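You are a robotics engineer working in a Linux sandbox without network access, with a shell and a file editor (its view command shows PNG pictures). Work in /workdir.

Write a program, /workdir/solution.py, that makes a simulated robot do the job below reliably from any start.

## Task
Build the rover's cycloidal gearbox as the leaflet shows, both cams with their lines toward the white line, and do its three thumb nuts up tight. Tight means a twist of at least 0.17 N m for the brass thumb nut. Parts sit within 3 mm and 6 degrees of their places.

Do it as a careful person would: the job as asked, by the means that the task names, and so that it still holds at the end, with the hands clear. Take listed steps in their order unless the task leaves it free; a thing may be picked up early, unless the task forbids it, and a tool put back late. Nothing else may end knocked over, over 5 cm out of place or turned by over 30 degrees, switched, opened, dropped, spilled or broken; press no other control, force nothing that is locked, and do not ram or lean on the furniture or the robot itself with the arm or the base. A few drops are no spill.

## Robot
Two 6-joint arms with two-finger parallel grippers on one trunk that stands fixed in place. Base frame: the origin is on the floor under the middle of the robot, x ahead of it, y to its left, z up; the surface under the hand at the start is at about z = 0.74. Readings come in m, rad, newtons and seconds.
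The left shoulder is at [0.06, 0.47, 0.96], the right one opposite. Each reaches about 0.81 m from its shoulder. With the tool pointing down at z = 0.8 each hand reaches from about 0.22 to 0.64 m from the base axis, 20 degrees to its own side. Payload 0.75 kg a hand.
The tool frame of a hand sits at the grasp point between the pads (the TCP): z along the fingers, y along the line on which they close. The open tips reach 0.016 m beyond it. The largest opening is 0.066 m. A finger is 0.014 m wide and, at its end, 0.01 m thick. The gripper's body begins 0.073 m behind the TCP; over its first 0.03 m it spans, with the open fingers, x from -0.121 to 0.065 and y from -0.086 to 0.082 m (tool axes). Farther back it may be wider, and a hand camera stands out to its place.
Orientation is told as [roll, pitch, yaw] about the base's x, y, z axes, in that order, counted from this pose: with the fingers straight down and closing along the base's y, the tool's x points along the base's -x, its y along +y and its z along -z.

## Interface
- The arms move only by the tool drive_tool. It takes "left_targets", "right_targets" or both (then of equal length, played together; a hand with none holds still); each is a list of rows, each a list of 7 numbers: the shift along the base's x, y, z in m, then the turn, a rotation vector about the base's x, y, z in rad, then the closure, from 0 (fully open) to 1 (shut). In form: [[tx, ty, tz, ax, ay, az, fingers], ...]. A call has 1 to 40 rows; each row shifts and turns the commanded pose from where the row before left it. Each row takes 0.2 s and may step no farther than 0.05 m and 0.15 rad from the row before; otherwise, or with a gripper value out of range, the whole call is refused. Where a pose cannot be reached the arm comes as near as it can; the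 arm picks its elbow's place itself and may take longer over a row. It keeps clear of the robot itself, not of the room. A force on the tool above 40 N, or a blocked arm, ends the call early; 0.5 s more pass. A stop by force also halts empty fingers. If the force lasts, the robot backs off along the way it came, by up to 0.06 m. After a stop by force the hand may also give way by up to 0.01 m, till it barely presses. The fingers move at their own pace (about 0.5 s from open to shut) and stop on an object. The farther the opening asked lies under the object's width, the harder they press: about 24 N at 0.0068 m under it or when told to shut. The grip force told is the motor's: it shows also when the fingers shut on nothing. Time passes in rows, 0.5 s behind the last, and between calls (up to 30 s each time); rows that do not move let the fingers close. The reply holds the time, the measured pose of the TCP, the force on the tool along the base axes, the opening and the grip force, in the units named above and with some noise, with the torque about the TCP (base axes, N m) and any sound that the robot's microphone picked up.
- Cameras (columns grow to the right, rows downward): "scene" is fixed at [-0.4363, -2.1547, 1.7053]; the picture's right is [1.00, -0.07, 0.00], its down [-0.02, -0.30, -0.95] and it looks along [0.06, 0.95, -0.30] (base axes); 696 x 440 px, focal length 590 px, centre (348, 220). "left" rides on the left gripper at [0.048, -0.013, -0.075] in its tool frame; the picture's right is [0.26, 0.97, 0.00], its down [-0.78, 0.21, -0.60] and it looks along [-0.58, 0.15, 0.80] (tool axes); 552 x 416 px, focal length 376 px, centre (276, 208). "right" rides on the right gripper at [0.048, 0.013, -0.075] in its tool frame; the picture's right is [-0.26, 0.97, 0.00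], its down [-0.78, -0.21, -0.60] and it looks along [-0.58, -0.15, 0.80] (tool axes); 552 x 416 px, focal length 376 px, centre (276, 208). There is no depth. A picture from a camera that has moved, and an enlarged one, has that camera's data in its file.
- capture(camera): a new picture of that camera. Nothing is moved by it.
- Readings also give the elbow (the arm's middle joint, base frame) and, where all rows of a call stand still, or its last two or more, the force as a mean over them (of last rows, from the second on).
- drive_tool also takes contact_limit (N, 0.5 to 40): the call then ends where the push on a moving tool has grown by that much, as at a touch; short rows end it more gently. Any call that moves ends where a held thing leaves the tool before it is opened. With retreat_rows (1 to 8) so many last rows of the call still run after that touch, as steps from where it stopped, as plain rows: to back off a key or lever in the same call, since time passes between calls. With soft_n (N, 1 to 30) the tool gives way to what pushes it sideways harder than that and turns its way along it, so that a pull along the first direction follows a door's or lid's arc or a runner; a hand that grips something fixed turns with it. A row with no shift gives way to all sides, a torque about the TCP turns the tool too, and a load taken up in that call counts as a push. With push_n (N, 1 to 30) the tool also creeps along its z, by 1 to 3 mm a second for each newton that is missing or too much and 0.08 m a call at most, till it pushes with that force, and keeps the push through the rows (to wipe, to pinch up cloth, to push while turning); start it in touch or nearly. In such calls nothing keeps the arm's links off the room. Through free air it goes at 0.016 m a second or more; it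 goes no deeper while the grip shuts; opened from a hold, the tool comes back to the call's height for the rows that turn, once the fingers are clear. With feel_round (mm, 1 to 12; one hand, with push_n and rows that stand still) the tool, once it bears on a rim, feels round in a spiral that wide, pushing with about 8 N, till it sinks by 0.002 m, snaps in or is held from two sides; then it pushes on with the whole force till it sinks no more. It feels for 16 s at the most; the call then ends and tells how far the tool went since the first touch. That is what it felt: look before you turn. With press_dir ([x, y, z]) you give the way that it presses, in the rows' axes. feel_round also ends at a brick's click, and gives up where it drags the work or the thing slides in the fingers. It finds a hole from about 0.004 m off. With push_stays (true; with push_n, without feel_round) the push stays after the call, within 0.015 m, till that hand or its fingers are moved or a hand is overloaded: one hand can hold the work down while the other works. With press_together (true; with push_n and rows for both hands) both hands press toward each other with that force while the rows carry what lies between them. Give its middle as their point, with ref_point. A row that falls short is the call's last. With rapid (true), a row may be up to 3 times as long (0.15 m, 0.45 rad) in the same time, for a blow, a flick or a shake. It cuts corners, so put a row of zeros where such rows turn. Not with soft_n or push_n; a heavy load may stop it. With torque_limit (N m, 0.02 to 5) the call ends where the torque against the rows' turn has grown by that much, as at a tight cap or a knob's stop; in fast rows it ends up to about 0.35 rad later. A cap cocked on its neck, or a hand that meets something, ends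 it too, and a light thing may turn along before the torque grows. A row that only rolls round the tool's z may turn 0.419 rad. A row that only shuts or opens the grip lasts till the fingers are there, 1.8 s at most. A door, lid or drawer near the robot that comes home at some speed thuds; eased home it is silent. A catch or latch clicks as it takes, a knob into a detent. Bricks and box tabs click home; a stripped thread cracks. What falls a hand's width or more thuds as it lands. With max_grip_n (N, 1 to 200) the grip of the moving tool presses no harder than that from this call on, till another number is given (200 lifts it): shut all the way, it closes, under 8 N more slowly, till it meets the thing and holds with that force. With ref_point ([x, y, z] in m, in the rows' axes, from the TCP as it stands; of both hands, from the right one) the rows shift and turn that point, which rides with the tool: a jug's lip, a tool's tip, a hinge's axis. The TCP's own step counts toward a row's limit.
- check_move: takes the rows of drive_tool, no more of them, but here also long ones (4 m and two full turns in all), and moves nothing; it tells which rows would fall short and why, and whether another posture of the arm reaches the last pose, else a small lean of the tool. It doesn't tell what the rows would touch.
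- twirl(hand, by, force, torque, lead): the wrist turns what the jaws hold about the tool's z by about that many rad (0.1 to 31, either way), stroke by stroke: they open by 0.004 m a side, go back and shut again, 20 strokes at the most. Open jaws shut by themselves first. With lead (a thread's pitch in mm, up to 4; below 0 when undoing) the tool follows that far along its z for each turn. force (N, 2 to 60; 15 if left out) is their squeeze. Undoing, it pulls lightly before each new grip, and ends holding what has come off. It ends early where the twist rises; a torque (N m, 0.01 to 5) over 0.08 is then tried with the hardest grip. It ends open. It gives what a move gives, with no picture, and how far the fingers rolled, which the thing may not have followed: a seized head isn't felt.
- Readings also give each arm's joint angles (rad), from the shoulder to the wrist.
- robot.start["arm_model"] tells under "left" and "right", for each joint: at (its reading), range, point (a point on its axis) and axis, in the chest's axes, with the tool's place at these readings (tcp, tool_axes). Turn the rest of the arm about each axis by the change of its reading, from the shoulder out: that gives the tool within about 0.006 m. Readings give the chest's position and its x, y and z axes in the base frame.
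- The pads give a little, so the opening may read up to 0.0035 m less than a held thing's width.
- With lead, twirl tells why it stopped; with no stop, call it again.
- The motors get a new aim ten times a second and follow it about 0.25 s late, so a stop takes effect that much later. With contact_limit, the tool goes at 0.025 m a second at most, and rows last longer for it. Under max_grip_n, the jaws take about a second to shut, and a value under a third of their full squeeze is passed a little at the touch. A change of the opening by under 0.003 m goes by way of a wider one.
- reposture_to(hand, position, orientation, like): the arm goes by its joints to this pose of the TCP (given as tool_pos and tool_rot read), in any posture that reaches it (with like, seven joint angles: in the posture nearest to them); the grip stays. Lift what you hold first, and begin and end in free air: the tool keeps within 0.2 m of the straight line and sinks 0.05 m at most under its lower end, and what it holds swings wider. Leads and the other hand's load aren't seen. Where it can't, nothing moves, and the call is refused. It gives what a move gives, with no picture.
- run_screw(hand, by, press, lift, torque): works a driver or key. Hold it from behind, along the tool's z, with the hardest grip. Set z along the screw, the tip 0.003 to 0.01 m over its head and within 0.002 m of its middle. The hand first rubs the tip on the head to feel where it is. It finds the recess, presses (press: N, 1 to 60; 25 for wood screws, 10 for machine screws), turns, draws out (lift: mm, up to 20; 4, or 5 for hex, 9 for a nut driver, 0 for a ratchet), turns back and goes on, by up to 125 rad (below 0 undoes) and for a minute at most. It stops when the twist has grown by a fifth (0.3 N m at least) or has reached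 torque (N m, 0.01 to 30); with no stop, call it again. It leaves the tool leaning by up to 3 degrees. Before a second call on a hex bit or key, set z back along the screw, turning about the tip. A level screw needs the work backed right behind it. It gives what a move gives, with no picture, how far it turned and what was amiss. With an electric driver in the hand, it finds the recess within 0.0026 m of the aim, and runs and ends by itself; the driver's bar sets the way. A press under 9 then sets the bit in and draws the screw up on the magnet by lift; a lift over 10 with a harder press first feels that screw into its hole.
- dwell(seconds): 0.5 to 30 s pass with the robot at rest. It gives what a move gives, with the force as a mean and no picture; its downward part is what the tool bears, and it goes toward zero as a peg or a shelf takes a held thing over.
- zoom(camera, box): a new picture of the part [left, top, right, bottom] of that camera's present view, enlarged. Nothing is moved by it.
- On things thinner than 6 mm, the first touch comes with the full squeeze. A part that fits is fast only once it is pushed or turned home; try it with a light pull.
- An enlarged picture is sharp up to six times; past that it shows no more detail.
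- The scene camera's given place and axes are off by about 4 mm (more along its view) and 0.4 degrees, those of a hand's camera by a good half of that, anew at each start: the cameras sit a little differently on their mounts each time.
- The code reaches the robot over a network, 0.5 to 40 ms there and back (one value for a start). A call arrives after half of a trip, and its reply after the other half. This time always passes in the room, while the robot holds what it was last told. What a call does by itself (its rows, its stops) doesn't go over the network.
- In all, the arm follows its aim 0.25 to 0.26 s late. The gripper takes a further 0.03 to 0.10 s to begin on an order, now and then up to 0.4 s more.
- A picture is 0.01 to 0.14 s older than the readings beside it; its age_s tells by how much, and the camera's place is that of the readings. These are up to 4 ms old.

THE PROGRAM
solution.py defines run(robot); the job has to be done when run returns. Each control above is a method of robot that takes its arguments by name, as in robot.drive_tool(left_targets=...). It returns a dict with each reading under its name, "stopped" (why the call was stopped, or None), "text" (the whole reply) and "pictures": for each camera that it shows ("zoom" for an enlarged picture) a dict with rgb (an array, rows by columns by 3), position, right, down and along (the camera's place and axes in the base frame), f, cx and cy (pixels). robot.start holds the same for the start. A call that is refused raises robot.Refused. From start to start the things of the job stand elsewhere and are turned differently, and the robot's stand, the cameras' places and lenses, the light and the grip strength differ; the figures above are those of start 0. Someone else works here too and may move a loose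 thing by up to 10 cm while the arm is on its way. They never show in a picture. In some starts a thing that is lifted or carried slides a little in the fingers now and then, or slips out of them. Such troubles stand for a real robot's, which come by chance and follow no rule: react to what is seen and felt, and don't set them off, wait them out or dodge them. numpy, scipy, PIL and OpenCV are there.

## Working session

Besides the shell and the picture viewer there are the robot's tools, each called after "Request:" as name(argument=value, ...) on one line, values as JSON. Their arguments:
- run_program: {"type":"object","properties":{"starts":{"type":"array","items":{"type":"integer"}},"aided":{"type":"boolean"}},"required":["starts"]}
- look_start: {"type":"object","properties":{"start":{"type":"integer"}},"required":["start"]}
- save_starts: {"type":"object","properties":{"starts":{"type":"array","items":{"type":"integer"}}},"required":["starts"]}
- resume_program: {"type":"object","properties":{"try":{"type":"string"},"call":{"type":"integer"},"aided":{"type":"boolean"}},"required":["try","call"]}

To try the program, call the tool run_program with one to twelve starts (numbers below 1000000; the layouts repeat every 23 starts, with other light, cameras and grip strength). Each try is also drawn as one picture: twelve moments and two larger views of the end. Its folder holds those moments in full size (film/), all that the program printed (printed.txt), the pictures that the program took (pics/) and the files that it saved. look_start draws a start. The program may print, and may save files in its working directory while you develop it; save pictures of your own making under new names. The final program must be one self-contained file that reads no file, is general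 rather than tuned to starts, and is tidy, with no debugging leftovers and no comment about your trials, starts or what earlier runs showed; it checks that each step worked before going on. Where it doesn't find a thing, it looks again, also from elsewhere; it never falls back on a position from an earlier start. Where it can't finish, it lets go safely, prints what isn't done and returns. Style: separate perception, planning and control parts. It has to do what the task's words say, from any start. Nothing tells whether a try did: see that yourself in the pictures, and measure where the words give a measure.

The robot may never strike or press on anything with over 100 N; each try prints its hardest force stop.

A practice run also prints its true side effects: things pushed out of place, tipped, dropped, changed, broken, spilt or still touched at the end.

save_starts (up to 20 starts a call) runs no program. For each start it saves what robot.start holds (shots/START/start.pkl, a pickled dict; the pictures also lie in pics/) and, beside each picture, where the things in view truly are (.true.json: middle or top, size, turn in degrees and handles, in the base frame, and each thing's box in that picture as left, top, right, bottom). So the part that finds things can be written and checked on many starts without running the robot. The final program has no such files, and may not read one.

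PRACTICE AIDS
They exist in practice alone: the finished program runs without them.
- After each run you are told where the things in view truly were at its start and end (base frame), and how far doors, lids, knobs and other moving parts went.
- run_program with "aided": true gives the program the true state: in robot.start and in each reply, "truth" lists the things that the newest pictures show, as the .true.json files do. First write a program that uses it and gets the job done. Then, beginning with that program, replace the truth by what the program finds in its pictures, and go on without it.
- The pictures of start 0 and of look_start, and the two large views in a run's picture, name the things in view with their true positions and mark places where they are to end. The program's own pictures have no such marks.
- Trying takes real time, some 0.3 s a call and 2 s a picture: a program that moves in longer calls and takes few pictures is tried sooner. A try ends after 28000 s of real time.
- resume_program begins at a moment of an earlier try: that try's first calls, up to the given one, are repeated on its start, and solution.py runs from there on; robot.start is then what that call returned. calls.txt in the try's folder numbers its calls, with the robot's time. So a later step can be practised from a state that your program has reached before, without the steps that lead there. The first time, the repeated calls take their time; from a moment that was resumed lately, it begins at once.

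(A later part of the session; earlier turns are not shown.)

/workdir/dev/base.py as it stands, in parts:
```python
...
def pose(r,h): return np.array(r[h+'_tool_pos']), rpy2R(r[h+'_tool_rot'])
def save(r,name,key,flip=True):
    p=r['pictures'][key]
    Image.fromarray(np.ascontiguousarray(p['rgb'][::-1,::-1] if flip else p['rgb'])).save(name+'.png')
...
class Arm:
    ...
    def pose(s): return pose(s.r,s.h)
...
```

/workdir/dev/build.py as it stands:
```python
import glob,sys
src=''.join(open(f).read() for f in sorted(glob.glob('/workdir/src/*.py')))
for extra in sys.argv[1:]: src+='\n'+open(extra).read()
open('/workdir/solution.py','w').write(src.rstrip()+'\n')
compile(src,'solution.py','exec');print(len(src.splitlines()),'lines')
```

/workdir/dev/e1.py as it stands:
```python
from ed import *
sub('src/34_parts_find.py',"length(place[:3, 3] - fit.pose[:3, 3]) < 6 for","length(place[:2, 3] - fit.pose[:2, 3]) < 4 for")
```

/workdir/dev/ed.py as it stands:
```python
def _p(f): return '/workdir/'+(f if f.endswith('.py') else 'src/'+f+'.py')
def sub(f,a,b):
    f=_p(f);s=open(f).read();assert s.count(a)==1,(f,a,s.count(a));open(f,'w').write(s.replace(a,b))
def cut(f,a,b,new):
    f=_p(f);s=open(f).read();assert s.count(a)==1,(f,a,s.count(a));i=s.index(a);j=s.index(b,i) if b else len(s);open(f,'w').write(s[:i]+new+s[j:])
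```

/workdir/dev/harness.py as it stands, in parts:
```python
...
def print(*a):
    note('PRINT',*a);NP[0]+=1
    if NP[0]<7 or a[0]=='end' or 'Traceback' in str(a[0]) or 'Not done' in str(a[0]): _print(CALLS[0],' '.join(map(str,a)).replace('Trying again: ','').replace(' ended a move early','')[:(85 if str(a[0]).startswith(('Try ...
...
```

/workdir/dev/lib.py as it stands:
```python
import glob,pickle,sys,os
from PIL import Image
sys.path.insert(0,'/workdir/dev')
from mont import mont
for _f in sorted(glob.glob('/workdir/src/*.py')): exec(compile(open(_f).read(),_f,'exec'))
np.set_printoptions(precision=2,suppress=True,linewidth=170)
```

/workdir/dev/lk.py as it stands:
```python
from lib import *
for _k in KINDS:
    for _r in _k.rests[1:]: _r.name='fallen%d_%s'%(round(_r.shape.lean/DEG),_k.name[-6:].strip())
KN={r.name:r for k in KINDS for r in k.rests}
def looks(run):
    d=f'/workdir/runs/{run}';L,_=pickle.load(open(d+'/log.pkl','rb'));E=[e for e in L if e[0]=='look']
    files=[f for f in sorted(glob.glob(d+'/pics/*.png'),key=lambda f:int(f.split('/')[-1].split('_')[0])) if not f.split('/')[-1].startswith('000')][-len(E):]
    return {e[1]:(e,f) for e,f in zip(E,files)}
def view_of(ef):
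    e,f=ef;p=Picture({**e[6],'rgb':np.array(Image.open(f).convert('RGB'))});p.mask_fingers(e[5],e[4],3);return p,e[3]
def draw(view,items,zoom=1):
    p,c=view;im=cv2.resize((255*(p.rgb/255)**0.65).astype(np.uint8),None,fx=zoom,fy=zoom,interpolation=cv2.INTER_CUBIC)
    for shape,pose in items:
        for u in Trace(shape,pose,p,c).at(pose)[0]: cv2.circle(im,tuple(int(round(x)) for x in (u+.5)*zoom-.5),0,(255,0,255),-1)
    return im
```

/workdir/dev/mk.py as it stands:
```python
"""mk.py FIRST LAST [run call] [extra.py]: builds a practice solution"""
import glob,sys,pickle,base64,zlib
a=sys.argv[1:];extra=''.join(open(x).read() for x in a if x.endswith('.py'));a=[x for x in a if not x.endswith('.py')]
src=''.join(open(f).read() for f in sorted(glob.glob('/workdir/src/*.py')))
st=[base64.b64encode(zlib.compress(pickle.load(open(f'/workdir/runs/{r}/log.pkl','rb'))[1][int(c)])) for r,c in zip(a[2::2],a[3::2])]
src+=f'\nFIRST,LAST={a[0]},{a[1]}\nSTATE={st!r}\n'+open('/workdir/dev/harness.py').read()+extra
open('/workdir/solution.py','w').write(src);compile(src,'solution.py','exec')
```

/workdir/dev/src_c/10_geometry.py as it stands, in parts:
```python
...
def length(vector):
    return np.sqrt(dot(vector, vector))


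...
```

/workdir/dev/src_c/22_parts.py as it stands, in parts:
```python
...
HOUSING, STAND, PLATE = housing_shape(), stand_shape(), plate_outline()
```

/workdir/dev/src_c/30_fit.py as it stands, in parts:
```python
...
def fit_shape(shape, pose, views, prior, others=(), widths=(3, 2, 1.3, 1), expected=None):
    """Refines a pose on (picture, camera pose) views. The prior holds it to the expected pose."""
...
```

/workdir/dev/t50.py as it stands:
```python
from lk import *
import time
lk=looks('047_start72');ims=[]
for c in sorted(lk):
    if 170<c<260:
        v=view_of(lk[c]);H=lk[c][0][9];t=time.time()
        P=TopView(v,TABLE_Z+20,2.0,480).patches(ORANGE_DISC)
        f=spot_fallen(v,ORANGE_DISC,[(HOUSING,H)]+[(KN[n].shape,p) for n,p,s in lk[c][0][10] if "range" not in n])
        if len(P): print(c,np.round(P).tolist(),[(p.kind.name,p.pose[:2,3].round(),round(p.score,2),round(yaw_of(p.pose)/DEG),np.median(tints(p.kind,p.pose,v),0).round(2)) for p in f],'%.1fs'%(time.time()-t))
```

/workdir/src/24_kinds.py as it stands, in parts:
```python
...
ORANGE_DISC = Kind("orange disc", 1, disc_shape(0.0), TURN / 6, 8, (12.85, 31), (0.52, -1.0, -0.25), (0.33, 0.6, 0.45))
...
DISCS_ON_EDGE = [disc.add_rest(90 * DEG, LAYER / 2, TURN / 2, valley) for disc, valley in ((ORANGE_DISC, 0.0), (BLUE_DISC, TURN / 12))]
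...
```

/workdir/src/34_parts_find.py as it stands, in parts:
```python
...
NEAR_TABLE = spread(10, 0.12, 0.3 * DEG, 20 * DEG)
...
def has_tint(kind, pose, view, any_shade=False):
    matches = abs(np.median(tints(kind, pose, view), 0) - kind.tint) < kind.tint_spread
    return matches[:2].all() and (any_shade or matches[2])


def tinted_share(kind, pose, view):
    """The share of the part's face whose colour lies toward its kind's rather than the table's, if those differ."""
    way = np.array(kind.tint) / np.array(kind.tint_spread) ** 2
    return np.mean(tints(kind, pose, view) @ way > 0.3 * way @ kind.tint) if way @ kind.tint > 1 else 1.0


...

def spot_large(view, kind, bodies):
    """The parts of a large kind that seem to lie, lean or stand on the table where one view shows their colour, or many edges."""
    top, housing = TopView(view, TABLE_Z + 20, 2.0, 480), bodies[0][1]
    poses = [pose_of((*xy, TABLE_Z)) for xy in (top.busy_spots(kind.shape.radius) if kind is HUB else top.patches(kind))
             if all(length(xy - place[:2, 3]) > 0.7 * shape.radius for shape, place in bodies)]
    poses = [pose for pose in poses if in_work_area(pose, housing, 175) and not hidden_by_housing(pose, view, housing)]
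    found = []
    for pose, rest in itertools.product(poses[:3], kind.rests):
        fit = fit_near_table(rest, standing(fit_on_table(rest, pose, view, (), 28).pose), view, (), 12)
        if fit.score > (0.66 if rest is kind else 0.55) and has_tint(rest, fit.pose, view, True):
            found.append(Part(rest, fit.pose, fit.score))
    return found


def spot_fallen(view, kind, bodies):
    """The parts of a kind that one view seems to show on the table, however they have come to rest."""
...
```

```bash
cd /workdir && cat src/00_head.py src/24_kinds.py src/50_arm.py
```

```text
"""Builds the cycloidal gearbox with two soft-jointed arms and their hand cameras.

Lengths are in mm and angles in rad, except at the robot's interface. A pose is a 4 x 4 matrix.
The file has five parts: geometry, shapes, perception, planning and control.
"""
import itertools
from dataclasses import dataclass

import cv2
import numpy as np
from scipy import ndimage

cv2.setNumThreads(1)

TABLE_Z = 740.0
UP = np.array([0.0, 0.0, 1.0])
TURN = 2 * np.pi
DEG = np.pi / 180


class Trouble(Exception):
    """A step did not work out; its text says what was seen or felt."""


class Stopped(Trouble):
    """The robot ended a move early."""



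@dataclass(eq=False)
class Kind:
    """A kind of part. It looks the same when turned by period (0 if round).

    Each way in which it can rest after a fall counts as a kind too; rests lists them all, the upright one first."""
    name: str
    count: int
    shape: Shape
    period: float
    face: float         # the height of the face that it is found by
    rings: tuple        # the radii of that face's round edges
    tint: tuple         # that face's log red over green, blue over green and green, all over the table's
    tint_spread: tuple

    def __post_init__(self):
        flat = ndimage.binary_erosion(abs(self.shape.high - self.face) < 0.8, iterations=int(0.6 / self.shape.cell))
        spots = np.c_[self.shape.x[flat], self.shape.y[flat], self.shape.high[flat]]
        self.face_points = spots[np.linspace(0, len(spots) - 1, 150).astype(int)]
        self.upright, self.rests, self.frame = self, [self], np.eye(4)

    def add_rest(self, lean, middle, period, under=0.0, righted=0.0):
        """Adds the next way to rest, in which the part leans farther than in those before. One move brings it to the lean righted."""
        shape = Tipped(self.shape, middle, lean, under)
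        rest = Kind(f"fallen {self.name}", self.count, shape, period, shape.top, (), self.tint, self.tint_spread)
        rest.upright, rest.rests, rest.frame, rest.righted = self, self.rests, shape.frame, righted
        inner = 0.88 * self.shape.points[::4] + 0.12 * UP * middle
        rest.face_points = apply(shape.frame, self.face_points + UP * (middle - self.face) if self.period else inner)
        self.rests.append(rest)
        return rest


GOLD_CAM = Kind("gold cam", 1, cam_shape(-ECCENTRIC, 0.7), TURN, 8, (8.6,), (0.24, -0.6, -0.35), (0.2, 0.42, 0.75))
RED_CAM = Kind("red cam", 1, cam_shape(ECCENTRIC, 5.8), TURN, 8, (8.6,), (1.25, 0.06, -1.3), (0.7, 0.25, 0.8))
BEARING = Kind("ball bearing", 2, bearing_shape(), 0, 8, (8.9, 12.4), (0.04, -0.04, -0.42), (0.14, 0.14, 0.6))
ORANGE_DISC = Kind("orange disc", 1, disc_shape(0.0), TURN / 6, 8, (12.85, 31), (0.52, -1.0, -0.25), (0.33, 0.6, 0.45))
BLUE_DISC = Kind("blue disc", 1, disc_shape(TURN / 12), TURN / 6, 8, (12.85, 31), (-0.52, 0.52, -0.43), (0.35, 0.3, 0.45))
ROLLER = Kind("roller", 7, roller_shape(), 0, 22, (3.4, 7.7), (0, 0, 0.35), (0.1, 0.1, 0.27))
HUB = Kind("output hub", 1, hub_shape(), TURN / 6, 18.7, (25.3,), (0.01, 0.01, -0.05), (0.12, 0.13, 0.7))
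COVER = Kind("cover", 1, cover_shape(), TURN / 3, 8, (14.6, 23.6, 34, 47.1), (-0.78, -0.24, -0.07), (0.48, 0.22, 0.45))
NUT = Kind("thumb nut", 3, nut_shape(), 0, 16, (3.3, 11.5), (0.26, -0.72, -0.15), (0.22, 0.42, 0.7))
ASKEW_NUT, LYING_NUT = (NUT.add_rest(lean * DEG, 10.5, TURN) for lean in (46, 90))
FLIPPED_NUT = NUT.add_rest(180 * DEG, 10.5, 0, righted=90 * DEG)
LYING_HUB = HUB.add_rest(121 * DEG, 17, TURN, TURN / 12, righted=17 * DEG)
LYING_ROLLER = ROLLER.add_rest(90 * DEG, 11, TURN / 2)
DISCS_ON_EDGE = [disc.add_rest(90 * DEG, LAYER / 2, TURN / 2, valley) for disc, valley in ((ORANGE_DISC, 0.0), (BLUE_DISC, TURN / 12))]
KINDS = (GOLD_CAM, RED_CAM, BEARING, ORANGE_DISC, BLUE_DISC, ROLLER, HUB, COVER, NUT)
CAM_IN = {ORANGE_DISC: GOLD_CAM, BLUE_DISC: RED_CAM}
CAM_LINES = {GOLD_CAM: (2.0, 7.6, -1), RED_CAM: (6.2, 7.8, 1)}      # x from, x to, and whether darker or brighter


@dataclass(eq=False)
class Seat:
    """Where a part belongs in the housing's frame.

    Coming down, it meets what it fits on at the height mouth. The last stretch, thread, has to be screwed.
    It is let go no lower than drop above its place, lest it or the fingers drag what lies below."""
    kind: Kind
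    pose: np.ndarray
    mouth: float
    thread: float
    drop: float


@dataclass(eq=False)
class Part:
    kind: Kind
    pose: np.ndarray
    score: float = 0.0
    seat: Seat = None
    staged: bool = False    # whether it has been set down once already for a better grip
    turned: float = 0.0     # how far the fingers have turned it on its thread


# ======================================================================================
# Control: one arm
# ======================================================================================

FRICTION_BAND = np.array([5.0, 12.5, 10.0, 3.0, 3.5, 7.0]) / 1000
JOINT_STIFFNESS = np.array([43.0, 265, 227, 10, 37, 20]) * 1000
TRUSTED_ROWS = 60


def closure_for(opening):
    return float(np.clip(1 - opening / MAX_OPENING, 0, 1))


class Arm:
    """Moves one soft arm. It keeps track of the command and makes up for sag and joint friction.

    Rows only shift the command, and it creeps off; so it is set outright every so many rows and after each stop."""

    def __init__(self, robot, side):
        self.robot, self.side, start = robot, side, robot.start
        chest = pose_of(np.array(start["chest position"]) * 1000, rot(rotvec(np.array(start["chest axes"], float).T)))
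        self.linkage = Linkage(start["arm_model"][side], chest)
        self.offsets, self.closure = np.zeros(6), 0.0
        self.band, self.droop = FRICTION_BAND.copy(), np.zeros(6)
        self.read(start)
        self.command, self.trusted = self.joints.copy(), 0
        given = start["pictures"][side]
        camera = pose_of(np.array(given["position"]) * 1000, rot(rotvec(np.c_[given["right"], given["down"], given["along"]])))
        self.given_mount = self.mount = inverse(self.tool()) @ camera

    def read(self, reply):
        roll, pitch, yaw = reply[f"{self.side}_tool_rot"]
        turn = rot([0, 0, yaw]) @ rot([0, pitch, 0]) @ rot([roll, 0, 0]) @ FINGERS_DOWN
        angles = np.array(reply[f"{self.side}_joint angles"])[MOVING_JOINTS]
        joints = self.linkage.solve(pose_of(np.array(reply[f"{self.side}_tool_pos"]) * 1000, turn), angles)
        self.joints = angles if joints is None else joints
        self.opening = reply[f"{self.side}_gripper_width"] * 1000
        self.reply = reply

    def tool(self):
        """Where the tool truly is, as far as calibration tells."""
        return self.linkage.forward(self.joints + self.offsets)[0]

    def strain(self, poses, reach=MAX_STRETCH):
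        return self.linkage.strain(poses, reach, self.offsets)

    def look(self):
        """A view: a new picture and the camera's pose. It follows a move, which leaves fresh readings."""
        picture = Picture(self.robot.capture(camera=self.side)["pictures"][self.side])
        picture.mask_fingers(self.opening, self.mount, 3)
        return picture, self.tool() @ self.mount

    def receive(self, reply):
        self.read(reply)
        if reply["stopped"] or "out of reach" in reply["text"]:
            self.command, self.trusted = self.neutral(self.joints + self.offsets), 0
            raise Stopped(f"the {self.side} arm ended a move early: {reply['stopped'] or 'it fell short of a pose'}")

    def reposture(self, command):
        """Sets the command outright to these joint angles."""
        pose = self.linkage.forward(command)[0]
        turn = pose[:3, :3] @ FINGERS_DOWN
        angles = [np.arctan2(turn[2, 1], turn[2, 2]), -np.arcsin(turn[2, 0]), np.arctan2(turn[1, 0], turn[0, 0])]
        try:
            reply = self.robot.reposture_to(hand=self.side, position=(pose[:3, 3] / 1000).tolist(),
                                            orientation=[float(a) for a in angles], like=np.insert(command, 2, 0).tolist())
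        except self.robot.Refused:
            return
        self.command, self.trusted = command, TRUSTED_ROWS
        self.receive(reply)

    def play(self, commands, **options):
        """Sends joint commands, one a row where the step allows it."""
        if self.trusted <= 0:
            self.reposture(self.command)
        commands = np.clip(commands, *(self.linkage.limits + (0.001, -0.001)).T)
        poses = [self.linkage.forward(joints)[0] for joints in [self.command, *commands]]
        rows = []
        for step in (difference(b, a) for a, b in zip(poses, poses[1:])):
            count = int(max(length(step[:3]) / 49, length(step[3:]) / 0.148)) + 1
            rows += [[*(step[:3] / 1000 / count).tolist(), *(step[3:] / count).tolist(), float(self.closure)]] * count
        self.trusted -= len(rows)
        for first in range(0, len(rows), 40):
            try:
                self.receive(self.robot.drive_tool(**{f"{self.side}_targets": rows[first:first + 40]}, **options))
            except self.robot.Refused as refusal:
                self.command, self.trusted = self.neutral(self.joints + self.offsets), 0
                raise Stopped(f"the {self.side} arm refused a move: {refusal}") from refusal
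        self.command = np.array(commands[-1])

    def neutral(self, joints):
        """The command under which the arm rests at these true joint angles."""
        return joints - self.offsets - self.linkage.sag(joints) - self.droop

    def bend(self, joints, way=-UP):
        """How far the command must lie beyond the joints for each newton that the tool presses this way."""
        return way @ self.linkage.forward(joints)[1][:3] / JOINT_STIFFNESS

    def follow(self, path, push=None, load=0.0, let_up=True, way=-UP):
        """Takes the true joint angles along a path. The command leads by the friction, and lets up at the end.

        With push, the tool then presses this way with so many newtons; with load, it presses down all the time.
        Without either, the path is in free air and teaches the friction."""
        path = np.array([self.joints + self.offsets, *path])
        ways = np.clip(np.diff(path, axis=0) / 4e-4, -1, 1)
        neutral = np.array([self.neutral(joints) + load * self.bend(joints) for joints in path])
        commands = [neutral[0] + ways[0] * self.band, *(neutral[1:] + ways * self.band)]
        if push:
            commands += [commands[-1] + push * share * self.bend(path[-1], way) for share in np.linspace(0, 1, 2 + int(push / 2))[1:]]
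        self.play(commands + [commands[-1]] * 2 + [neutral[-1]] * let_up)
        if push is None and not load:
            miss = np.clip(self.joints + self.offsets - path[-1], -0.01, 0.01) * (abs(ways[-1]) == 1)
            self.droop = np.clip(self.droop + 0.17 * miss, -0.012, 0.012)
            self.band = np.clip(self.band - 0.17 * miss * ways[-1], 0.5 * FRICTION_BAND, 2 * FRICTION_BAND)

    def line(self, pose, start, speed=40.0):
        """Joint angles, one set a row, along the straight line from the start angles to a pose."""
        here, path = self.linkage.forward(start)[0], [start]
        step = difference(pose, here)
        count = int(max(length(step[:3]) / speed, length(step[3:]) / 0.13)) + 1
        for share in np.arange(1, count + 1) / count:
            path.append(self.linkage.solve(nudged(here, step * share), path[-1]))
            if path[-1] is None:
                raise Trouble(f"the {self.side} arm cannot reach along a line")
        return path[1:]

    def arc(self, pose, start):
        """Joint angles along the way that the joints take by themselves to a pose, lifted where it would dip."""
        goal = self.linkage.posture(pose, MAX_STRETCH + 8)
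        if goal is None:
            raise Trouble(f"the {self.side} arm cannot reach a pose")
        probes = [self.linkage.forward(start + (goal - start) * share)[0] for share in np.linspace(0, 1, 7)]
        strides = np.array([difference(b, a) for a, b in zip(probes, probes[1:])])
        count = int(6 * max(length(strides[:, :3]).max() / 44, length(strides[:, 3:]).max() / 0.135)) + 1
        path = []
        for share in np.arange(1, count + 1) / count:
            joints = start + (goal - start) * share
            passing = self.linkage.forward(joints)[0]
            dip = (1 - share) * probes[0][2, 3] + share * pose[2, 3] - passing[2, 3]
            lifted = self.linkage.solve(shifted(passing, UP * dip), joints) if dip > 0.1 else None
            path.append(joints if lifted is None else lifted)
        return path

    def travel(self, pose, before=(), after=()):
        """Goes straight through the poses before, swings over to the pose, and goes straight through those after."""
        path = [self.joints + self.offsets]
        for stop in before:
            path += self.line(stop, path[-1])
        path += self.arc(pose, path[-1])
        for stop in after:
            path += self.line(stop, path[-1], 25)
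        self.follow(path[1:-1] + [0.25 * path[-2] + 0.75 * path[-1], path[-1]])

    def slide(self, pose, speed=10.0, push=None):
        self.follow(self.line(pose, self.joints + self.offsets, speed), push)

    def detour(self, goals, point, still):
        """Joint angles that take a point of the tool through goals while some joints stay still, and the worst lean on the way."""
        free, path, lean = [k for k in range(6) if k not in still], [self.joints + self.offsets], 0.0
        weights = np.array([1, 1, 1, 3, 3, 30])
        for goal in goals:
            joints = path[-1].copy()
            for _ in range(4):
                tool, rates = self.linkage.forward(joints)
                miss = np.r_[apply(goal, point) - apply(tool, point), difference(goal, tool)[3:]]
                rates[:3] += np.cross(rates[3:].T, tool[:3, :3] @ point).T
                joints[free] += np.clip(np.linalg.lstsq(rates[:, free] * weights[:, None], miss * weights, rcond=None)[0], -0.2, 0.2)
            overreaches = ELBOW in free and self.linkage.stretch(tool) > max(MAX_STRETCH + 4, self.linkage.stretch(self.tool()))
            lean = np.inf if overreaches or length(miss[:3]) > 0.5 else max(lean, length(miss[3:]))
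            path.append(joints)
        return path[1:], lean

    def inch(self, goals, point, push=None, way=-UP):
        """Takes a point of the tool through nearby goals. The waist and the elbow, whose friction is hard to
        foresee, stay still as long as the wrist can stand in for them without leaning the tool much."""
        detours = [self.detour(goals, point, still) for still in ((WAIST, ELBOW), (ELBOW,), (WAIST,), ())]
        path, lean = min(detours, key=lambda detour: max(detour[1], 1.2 * DEG))
        if lean > 4 * DEG:
            raise Trouble(f"the {self.side} arm is at the end of its reach")
        self.follow(path, push, way=way)

    def set_opening(self, opening, squeeze=200):
        """Moves the fingers, with the arm pushing on nothing; they press with so many newtons at most."""
        self.closure = closure_for(opening)
        self.play([self.neutral(self.joints + self.offsets)] * 2, max_grip_n=squeeze)
```

```bash
cd /workdir/dev && cat > t54.py <<'EOF'
from lk import *
lk=looks('047_start72');ims=[]
for c in (171,173,235):
    v=view_of(lk[c]);H=lk[c][0][9]
    f=spot_fallen(v,ORANGE_DISC,[(HOUSING,H)]+[(KN[n].shape,p) for n,p,s in lk[c][0][10] if "range" not in n])
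    print(c,[(p.pose[:2,3].round(),round(p.score,2)) for p in f],[ (fit_shape(p.kind.shape,p.pose,[v],NEAR_TABLE).count, tinted_share(p.kind,p.pose,v)) for p in f])
    ims.append(draw(v,[(p.kind.shape,p.pose) for p in f]))
print([(n,p[:2,3].round().tolist()) for n,p,s in lk[235][0][10]])
Image.fromarray(np.hstack(ims)).save('/workdir/pics/a.png')
EOF
python t54.py
```

```text
171 [(array([661., 368.]), np.float64(0.93))] [(283, np.float64(1.0))]
173 [(array([300.,  13.]), np.float64(0.72))] [(239, np.float64(0.96))]
235 [(array([ 294., -243.]), np.float64(0.83))] [(322, np.float64(1.0))]
[('red cam', [486.0, -303.0]), ('cover', [550.0, -415.0]), ('blue disc', [323.0, -158.0]), ('thumb nut', [342.0, -246.0]), ('thumb nut', [649.0, -124.0]), ('thumb nut', [495.0, -213.0]), ('ball bearing', [577.0, 46.0]), ('gold cam', [499.0, -109.0]), ('roller', [435.0, 18.0]), ('roller', [449.0, 82.0]), ('roller', [533.0, 160.0]), ('roller', [671.0, 88.0]), ('output hub', [340.0, -29.0]), ('roller', [591.0, -40.0]), ('roller', [472.0, 220.0]), ('ball bearing', [499.0, -109.0]), ('roller', [395.0, 168.0])]
```

View /workdir/pics/a.png

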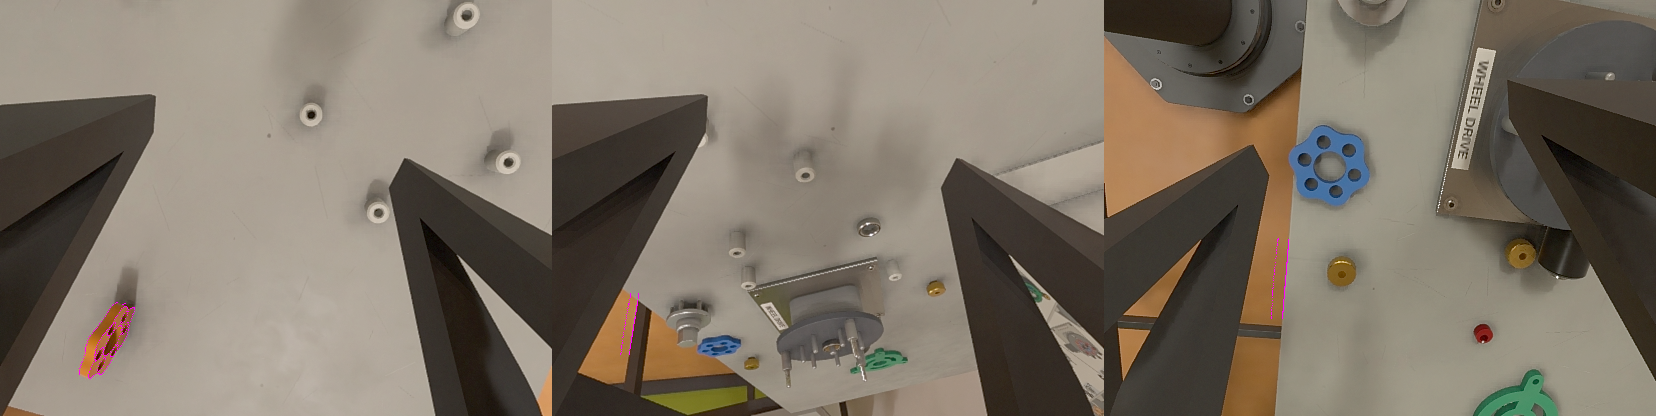

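```bash
cd /workdir && cat src/32_find.py && sed -n 1,60p src/30_fit.py
```

```text
# ======================================================================================
# Perception: finding things
# ======================================================================================

class TopView:
    """The edges that a view shows, laid out on a level plane."""

    def __init__(self, view, z, cell, reach=520.0):
        picture, camera = view
        self.z, self.cell = z, cell
        rim = [(u, v) for u in np.linspace(0, picture.size[0], 9) for v in np.linspace(0, picture.size[1], 9)]
        rays = picture.rays(rim) @ camera[:3, :3].T
        depths = np.minimum((z - camera[2, 3]) / np.minimum(rays[:, 2], -1e-3), reach / length(rays))
        spots = camera[:2, 3] + rays[:, :2] * depths[:, None]
        self.corner = spots.min(0)
        x, y = np.meshgrid(*(np.arange(a, b + 4 * cell, cell) for a, b in zip(self.corner, spots.max(0))))
        points = apply(inverse(camera), np.dstack([x, y, np.full_like(x, z)]))
        pixels = picture.project(points)
        self.seen = (picture.shows(pixels) & (points[..., 2] > 20) & (length(points) < reach)).astype(np.float32)
        self.colours = cv2.GaussianBlur(picture.colours(pixels), (0, 0), 0.6)
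        dx, dy = (cv2.Sobel(self.colours, cv2.CV_32F, *order, scale=1 / 8) for order in ((1, 0), (0, 1)))
        doubled = np.dstack([(dx * dx - dy * dy).sum(2), 2 * (dx * dy).sum(2)])
        strength = np.sqrt(length(doubled)) + 1e-6
        self.edges = doubled * (self.seen / strength / (strength + 2 * picture.grain))[..., None]

    def rings(self, radii, least, most=12):
        """Scores and places of the spots round which concentric edges of these radii show best."""
        half = int(max(radii) / self.cell) + 3
        x, y = np.meshgrid(*[np.arange(-half, half + 1, dtype=np.float32)] * 2)
        weight = sum(np.exp(-0.5 * ((np.hypot(x, y) - r / self.cell) / 0.7) ** 2) / np.sqrt(r) for r in radii)
        weight, angle = weight / weight.sum(), 2 * np.arctan2(y, x)
        total, seen = (sum(cv2.filter2D(layer, -1, kernel, borderType=cv2.BORDER_CONSTANT) for layer, kernel in pairs) for pairs in (
            ((self.edges[..., 0], weight * np.cos(angle)), (self.edges[..., 1], weight * np.sin(angle))), ((self.seen, weight),)))
        return self.peaks(total / np.maximum(seen, 0.75), least, 9)[:most]

    def peaks(self, scores, least, apart):
        rows, columns = np.nonzero((scores > least) & (scores == ndimage.maximum_filter(scores, int(apart / self.cell) | 1)))
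        peaks = [(scores[r, c], self.corner + self.cell * np.array([c, r])) for r, c in zip(rows, columns)]
        return sorted(peaks, key=lambda peak: -peak[0])

    def busy_spots(self, size):
        """The places round which edges lie thickest on the scale of a size, the thickest first."""
        density = cv2.GaussianBlur(length(self.edges), (0, 0), 0.5 * size / self.cell)
        return [xy for _, xy in self.peaks(density, 1.5 * np.median(density[self.seen > 0]), 2 * size)]

    def patches(self, kind):
        """The middles of the patches that have about a kind's hue and size."""
        hues = tint_of(self.colours, np.median(self.colours[self.seen > 0], 0))[..., :2]
        labels, count = ndimage.label((abs(hues - kind.tint[:2]) < kind.tint_spread[:2]).all(2) & (self.seen > 0))
        sizes = np.bincount(labels.ravel(), minlength=count + 1) * (self.cell / kind.shape.radius) ** 2
        numbers = [number for number in range(1, count + 1) if 0.3 < sizes[number] < 6]
        return [self.corner + self.cell * np.argwhere(labels == number).mean(0)[::-1] for number in numbers]


def tint_of(colours, ground):
    """The log red over green, blue over green and green of colours, all over those of the ground."""
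    red, green, blue = np.moveaxis(np.log((colours + 12) / (ground + 12)), -1, 0)
    return np.stack([red - green, blue - green, green], -1)


def colours_on(view, pose, points):
    """The colours at points of a thing, and which of them the picture shows."""
    picture, camera = view
    pixels = picture.project(apply(inverse(camera) @ pose, points))
    return picture.colours(pixels), picture.shows(pixels)


def white_line_yaw(view, pose):
    yaws = np.arange(0, TURN, DEG)
    strips = [[apply(pose_of(yaw=yaw), [(x, y, 0) for x in range(8, 28)]) for yaw in yaws] for y in (-3, 0, 3)]
    left, middle, right = (colours_on(view, pose, strip)[0].sum(2) for strip in strips)
    return yaws[np.percentile(middle - np.maximum(left, right), 30, axis=1).argmax()]


def find_housing(view):
    """The housing's fit in a view whose camera pose may be some degrees off, or None."""
    for _, xy in TopView(view, PLATE_Z, 2.5).rings([69], 0.1, 2):
        pose = fit_shape(PLATE, pose_of((*xy, PLATE_Z)), [view], spread(30, 30, 0.3 * DEG, 0.01), widths=(8, 6, 4, 3, 2)).pose
        pose = pose @ pose_of(yaw=white_line_yaw(view, pose))
        for turns in (leans(2 * DEG, 4), about_z(np.arange(-4, 5) * 1.5 * DEG), leans(DEG, 1)):
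            pose = search_shape(HOUSING, pose, view, 5, turns, level=False)[0]
        fit = fit_shape(HOUSING, pose, [view], spread(30, 30, 5 * DEG, 5 * DEG), widths=(3, 3, 2, 2, 1.3, 1))
        if fit.score > 0.66 and fit.count > 300:
            return fit
    return None


def track_housing(view, pose, roughly):
    """The housing's fit near the pose where it is expected, or None."""
    pose = search_shape(HOUSING, pose, view, 25 if roughly else 8, about_z(np.arange(-2, 3) * 2 * DEG if roughly else [0.0]), level=False)[0]
    fit = fit_shape(HOUSING, pose, [view], spread(10, 10, 2 * DEG, 2 * DEG), widths=(4, 3, 2, 2, 1.3, 1))
    return fit if fit.score > 0.66 else None


def find_fingers(picture, opening, mount):
    """The fit of the tool frame to the fingers in a picture, told in the tool frame that the mount gives."""
    shape = finger_outline(opening, mount[:3, 3])
    picture.free[:] = True
    pose = search_shape(shape, np.eye(4), (picture, mount), 7, level=False)[0]
    return fit_shape(shape, pose, [(picture, mount)], spread(5, 5, DEG, DEG), widths=(6, 4, 3, 2, 1.3, 1))


# ======================================================================================
# Perception: fitting a shape's edges to pictures
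# ======================================================================================

class Picture:
    """A picture with its lens data; free marks the pixels that no finger covers."""

    def __init__(self, data):
        self.rgb = np.ascontiguousarray(data["rgb"])
        self.f = float(data["f"])
        self.centre = np.array([data["cx"], data["cy"]], float) - 0.5
        self.smooth = cv2.GaussianBlur(self.rgb.astype(np.float32), (0, 0), 0.8)
        self.size = np.array(self.rgb.shape[1::-1])
        self.free = np.ones(self.rgb.shape[:2], bool)
        dx, dy = (cv2.Sobel(self.smooth, cv2.CV_32F, *order, scale=1 / 8) for order in ((1, 0), (0, 1)))
        self.slopes = np.array([dot(dx, dx), dot(dx, dy), dot(dy, dy)])
        self.grain = 0.6 + 2.0 * float(np.percentile(length(dx[::3, ::3]), 35))
        self.maps = {}

    def mask_fingers(self, opening, mount, margin):
        covered = np.zeros(self.free.shape, np.uint8)
        for side in (-1, 1):
            corners = self.project(apply(inverse(mount), finger_corners(opening, side, 76)))
            cv2.fillConvexPoly(covered, cv2.convexHull(np.round(corners).astype(np.int32)), 1)
        self.free = cv2.distanceTransform(1 - covered, cv2.DIST_L2, 3) > margin

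    def project(self, points):
        return points[..., :2] / np.maximum(points[..., 2:], 1.0) * self.f + self.centre

    def rays(self, pixels):
        flat = (np.asarray(pixels, float) - self.centre) / self.f
        return np.concatenate([flat, np.ones_like(flat[..., :1])], -1)

    def shows(self, pixels, margin=3):
        inside = ((pixels > margin) & (pixels < self.size - 1 - margin)).all(-1)
        whole = np.clip(np.round(pixels), 0, self.size - 1).astype(int)
        return inside & self.free[whole[..., 1], whole[..., 0]]

    def colours(self, pixels):
        grid = np.asarray(pixels, np.float32)
        flat = cv2.remap(self.smooth, grid.reshape(-1, grid.shape[-2], 2), None, cv2.INTER_LINEAR, borderMode=cv2.BORDER_REPLICATE)
        return flat.reshape(grid.shape[:-1] + (3,))

    def edge_maps(self, blur):
        """For eight directions of an edge's normal, how clearly such an edge shows at each pixel."""
        if blur not in self.maps:
            cos, sin = polar(1, np.arange(8) * np.pi / 8).T.astype(np.float32)
            across = np.sqrt(abs(np.tensordot(np.c_[cos * cos, 2 * cos * sin, sin * sin], self.slopes, 1)))
            clear = np.maximum(across - np.roll(across, 4, 0), 0)
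            self.maps = {blur: np.array([cv2.GaussianBlur(each / (each + 2 * self.grain), (0, 0), blur) * self.free for each in clear])}
        return self.maps[blur]


@dataclass
class Fit:
    pose: np.ndarray
    information: np.ndarray     # what the pictures alone tell, as an inverse covariance of a nudge
    score: float                # the share of the edges in view that were found
    count: int                  # how many edge points were in view
```

```bash
cd /workdir/dev && python - <<'EOF'
from ed import *
sub('34_parts_find','''def spot_large(view, kind, bodies):''','''def seen_edgewise(kind, pose, view):
    """Whether a view would show a disc as no more than a strip, for which the table's edge can be mistaken."""
    sight = view[1][:3, 3] - pose[:3, 3]
    return kind in DISCS_ON_EDGE and abs((pose @ kind.frame)[:3, 2] @ sight) < 0.13 * length(sight)


def spot_large(view, kind, bodies):''')
sub('34_parts_find','''and has_tint(rest, fit.pose, view, True):''','''and has_tint(rest, fit.pose, view, True) and not seen_edgewise(rest, fit.pose, view):''')
EOF
python build.py; timeout 500 python t50.py 2>&1 | grep fallen | cut -c1-150; python - <<'EOF'
import sys; sys.path.insert(0,'/workdir/dev')
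EOF
cat lk.py
```

```text
2443 lines
171 [[669.0, 378.0]] [('fallen90_e disc', array([661., 368.]), np.float64(0.93), 170, array([ 0.58, -0.72, -0.61], dtype=float32))] 1.6s
178 [[671.0, 367.0]] [('fallen90_e disc', array([663., 369.]), np.float64(0.91), 171, array([ 0.61, -1.03, -0.61], dtype=float32))] 0.9s
183 [[683.0, 372.0]] [('fallen90_e disc', array([665., 368.]), np.float64(0.92), 171, array([ 0.61, -1.13, -0.48], dtype=float32))] 1.1s
250 [[668.0, 370.0]] [('fallen90_e disc', array([662., 369.]), np.float64(0.92), 170, array([ 0.6 , -0.81, -0.64], dtype=float32))] 0.9s
from lib import *
for _k in KINDS:
    for _r in _k.rests[1:]: _r.name='fallen%d_%s'%(round(_r.shape.lean/DEG),_k.name[-6:].strip())
KN={r.name:r for k in KINDS for r in k.rests}
def looks(run):
    d=f'/workdir/runs/{run}';L,_=pickle.load(open(d+'/log.pkl','rb'));E=[e for e in L if e[0]=='look']
    files=[f for f in sorted(glob.glob(d+'/pics/*.png'),key=lambda f:int(f.split('/')[-1].split('_')[0])) if not f.split('/')[-1].startswith('000')][-len(E):]
    return {e[1]:(e,f) for e,f in zip(E,files)}
def view_of(ef):
    e,f=ef;p=Picture({**e[6],'rgb':np.array(Image.open(f).convert('RGB'))});p.mask_fingers(e[5],e[4],3);return p,e[3]
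def draw(view,items,zoom=1):
    p,c=view;im=cv2.resize((255*(p.rgb/255)**0.65).astype(np.uint8),None,fx=zoom,fy=zoom,interpolation=cv2.INTER_CUBIC)
    for shape,pose in items:
        for u in Trace(shape,pose,p,c).at(pose)[0]: cv2.circle(im,tuple(int(round(x)) for x in (u+.5)*zoom-.5),0,(255,0,255),-1)
    return im
```

```bash
cd /workdir && rm -rf dev/src_d && cp -r src dev/src_d && python dev/mk.py 0 15 && df -h /workdir | tail -1
```

```text
/dev/vda        252G  6.3G   75G   8% /
```

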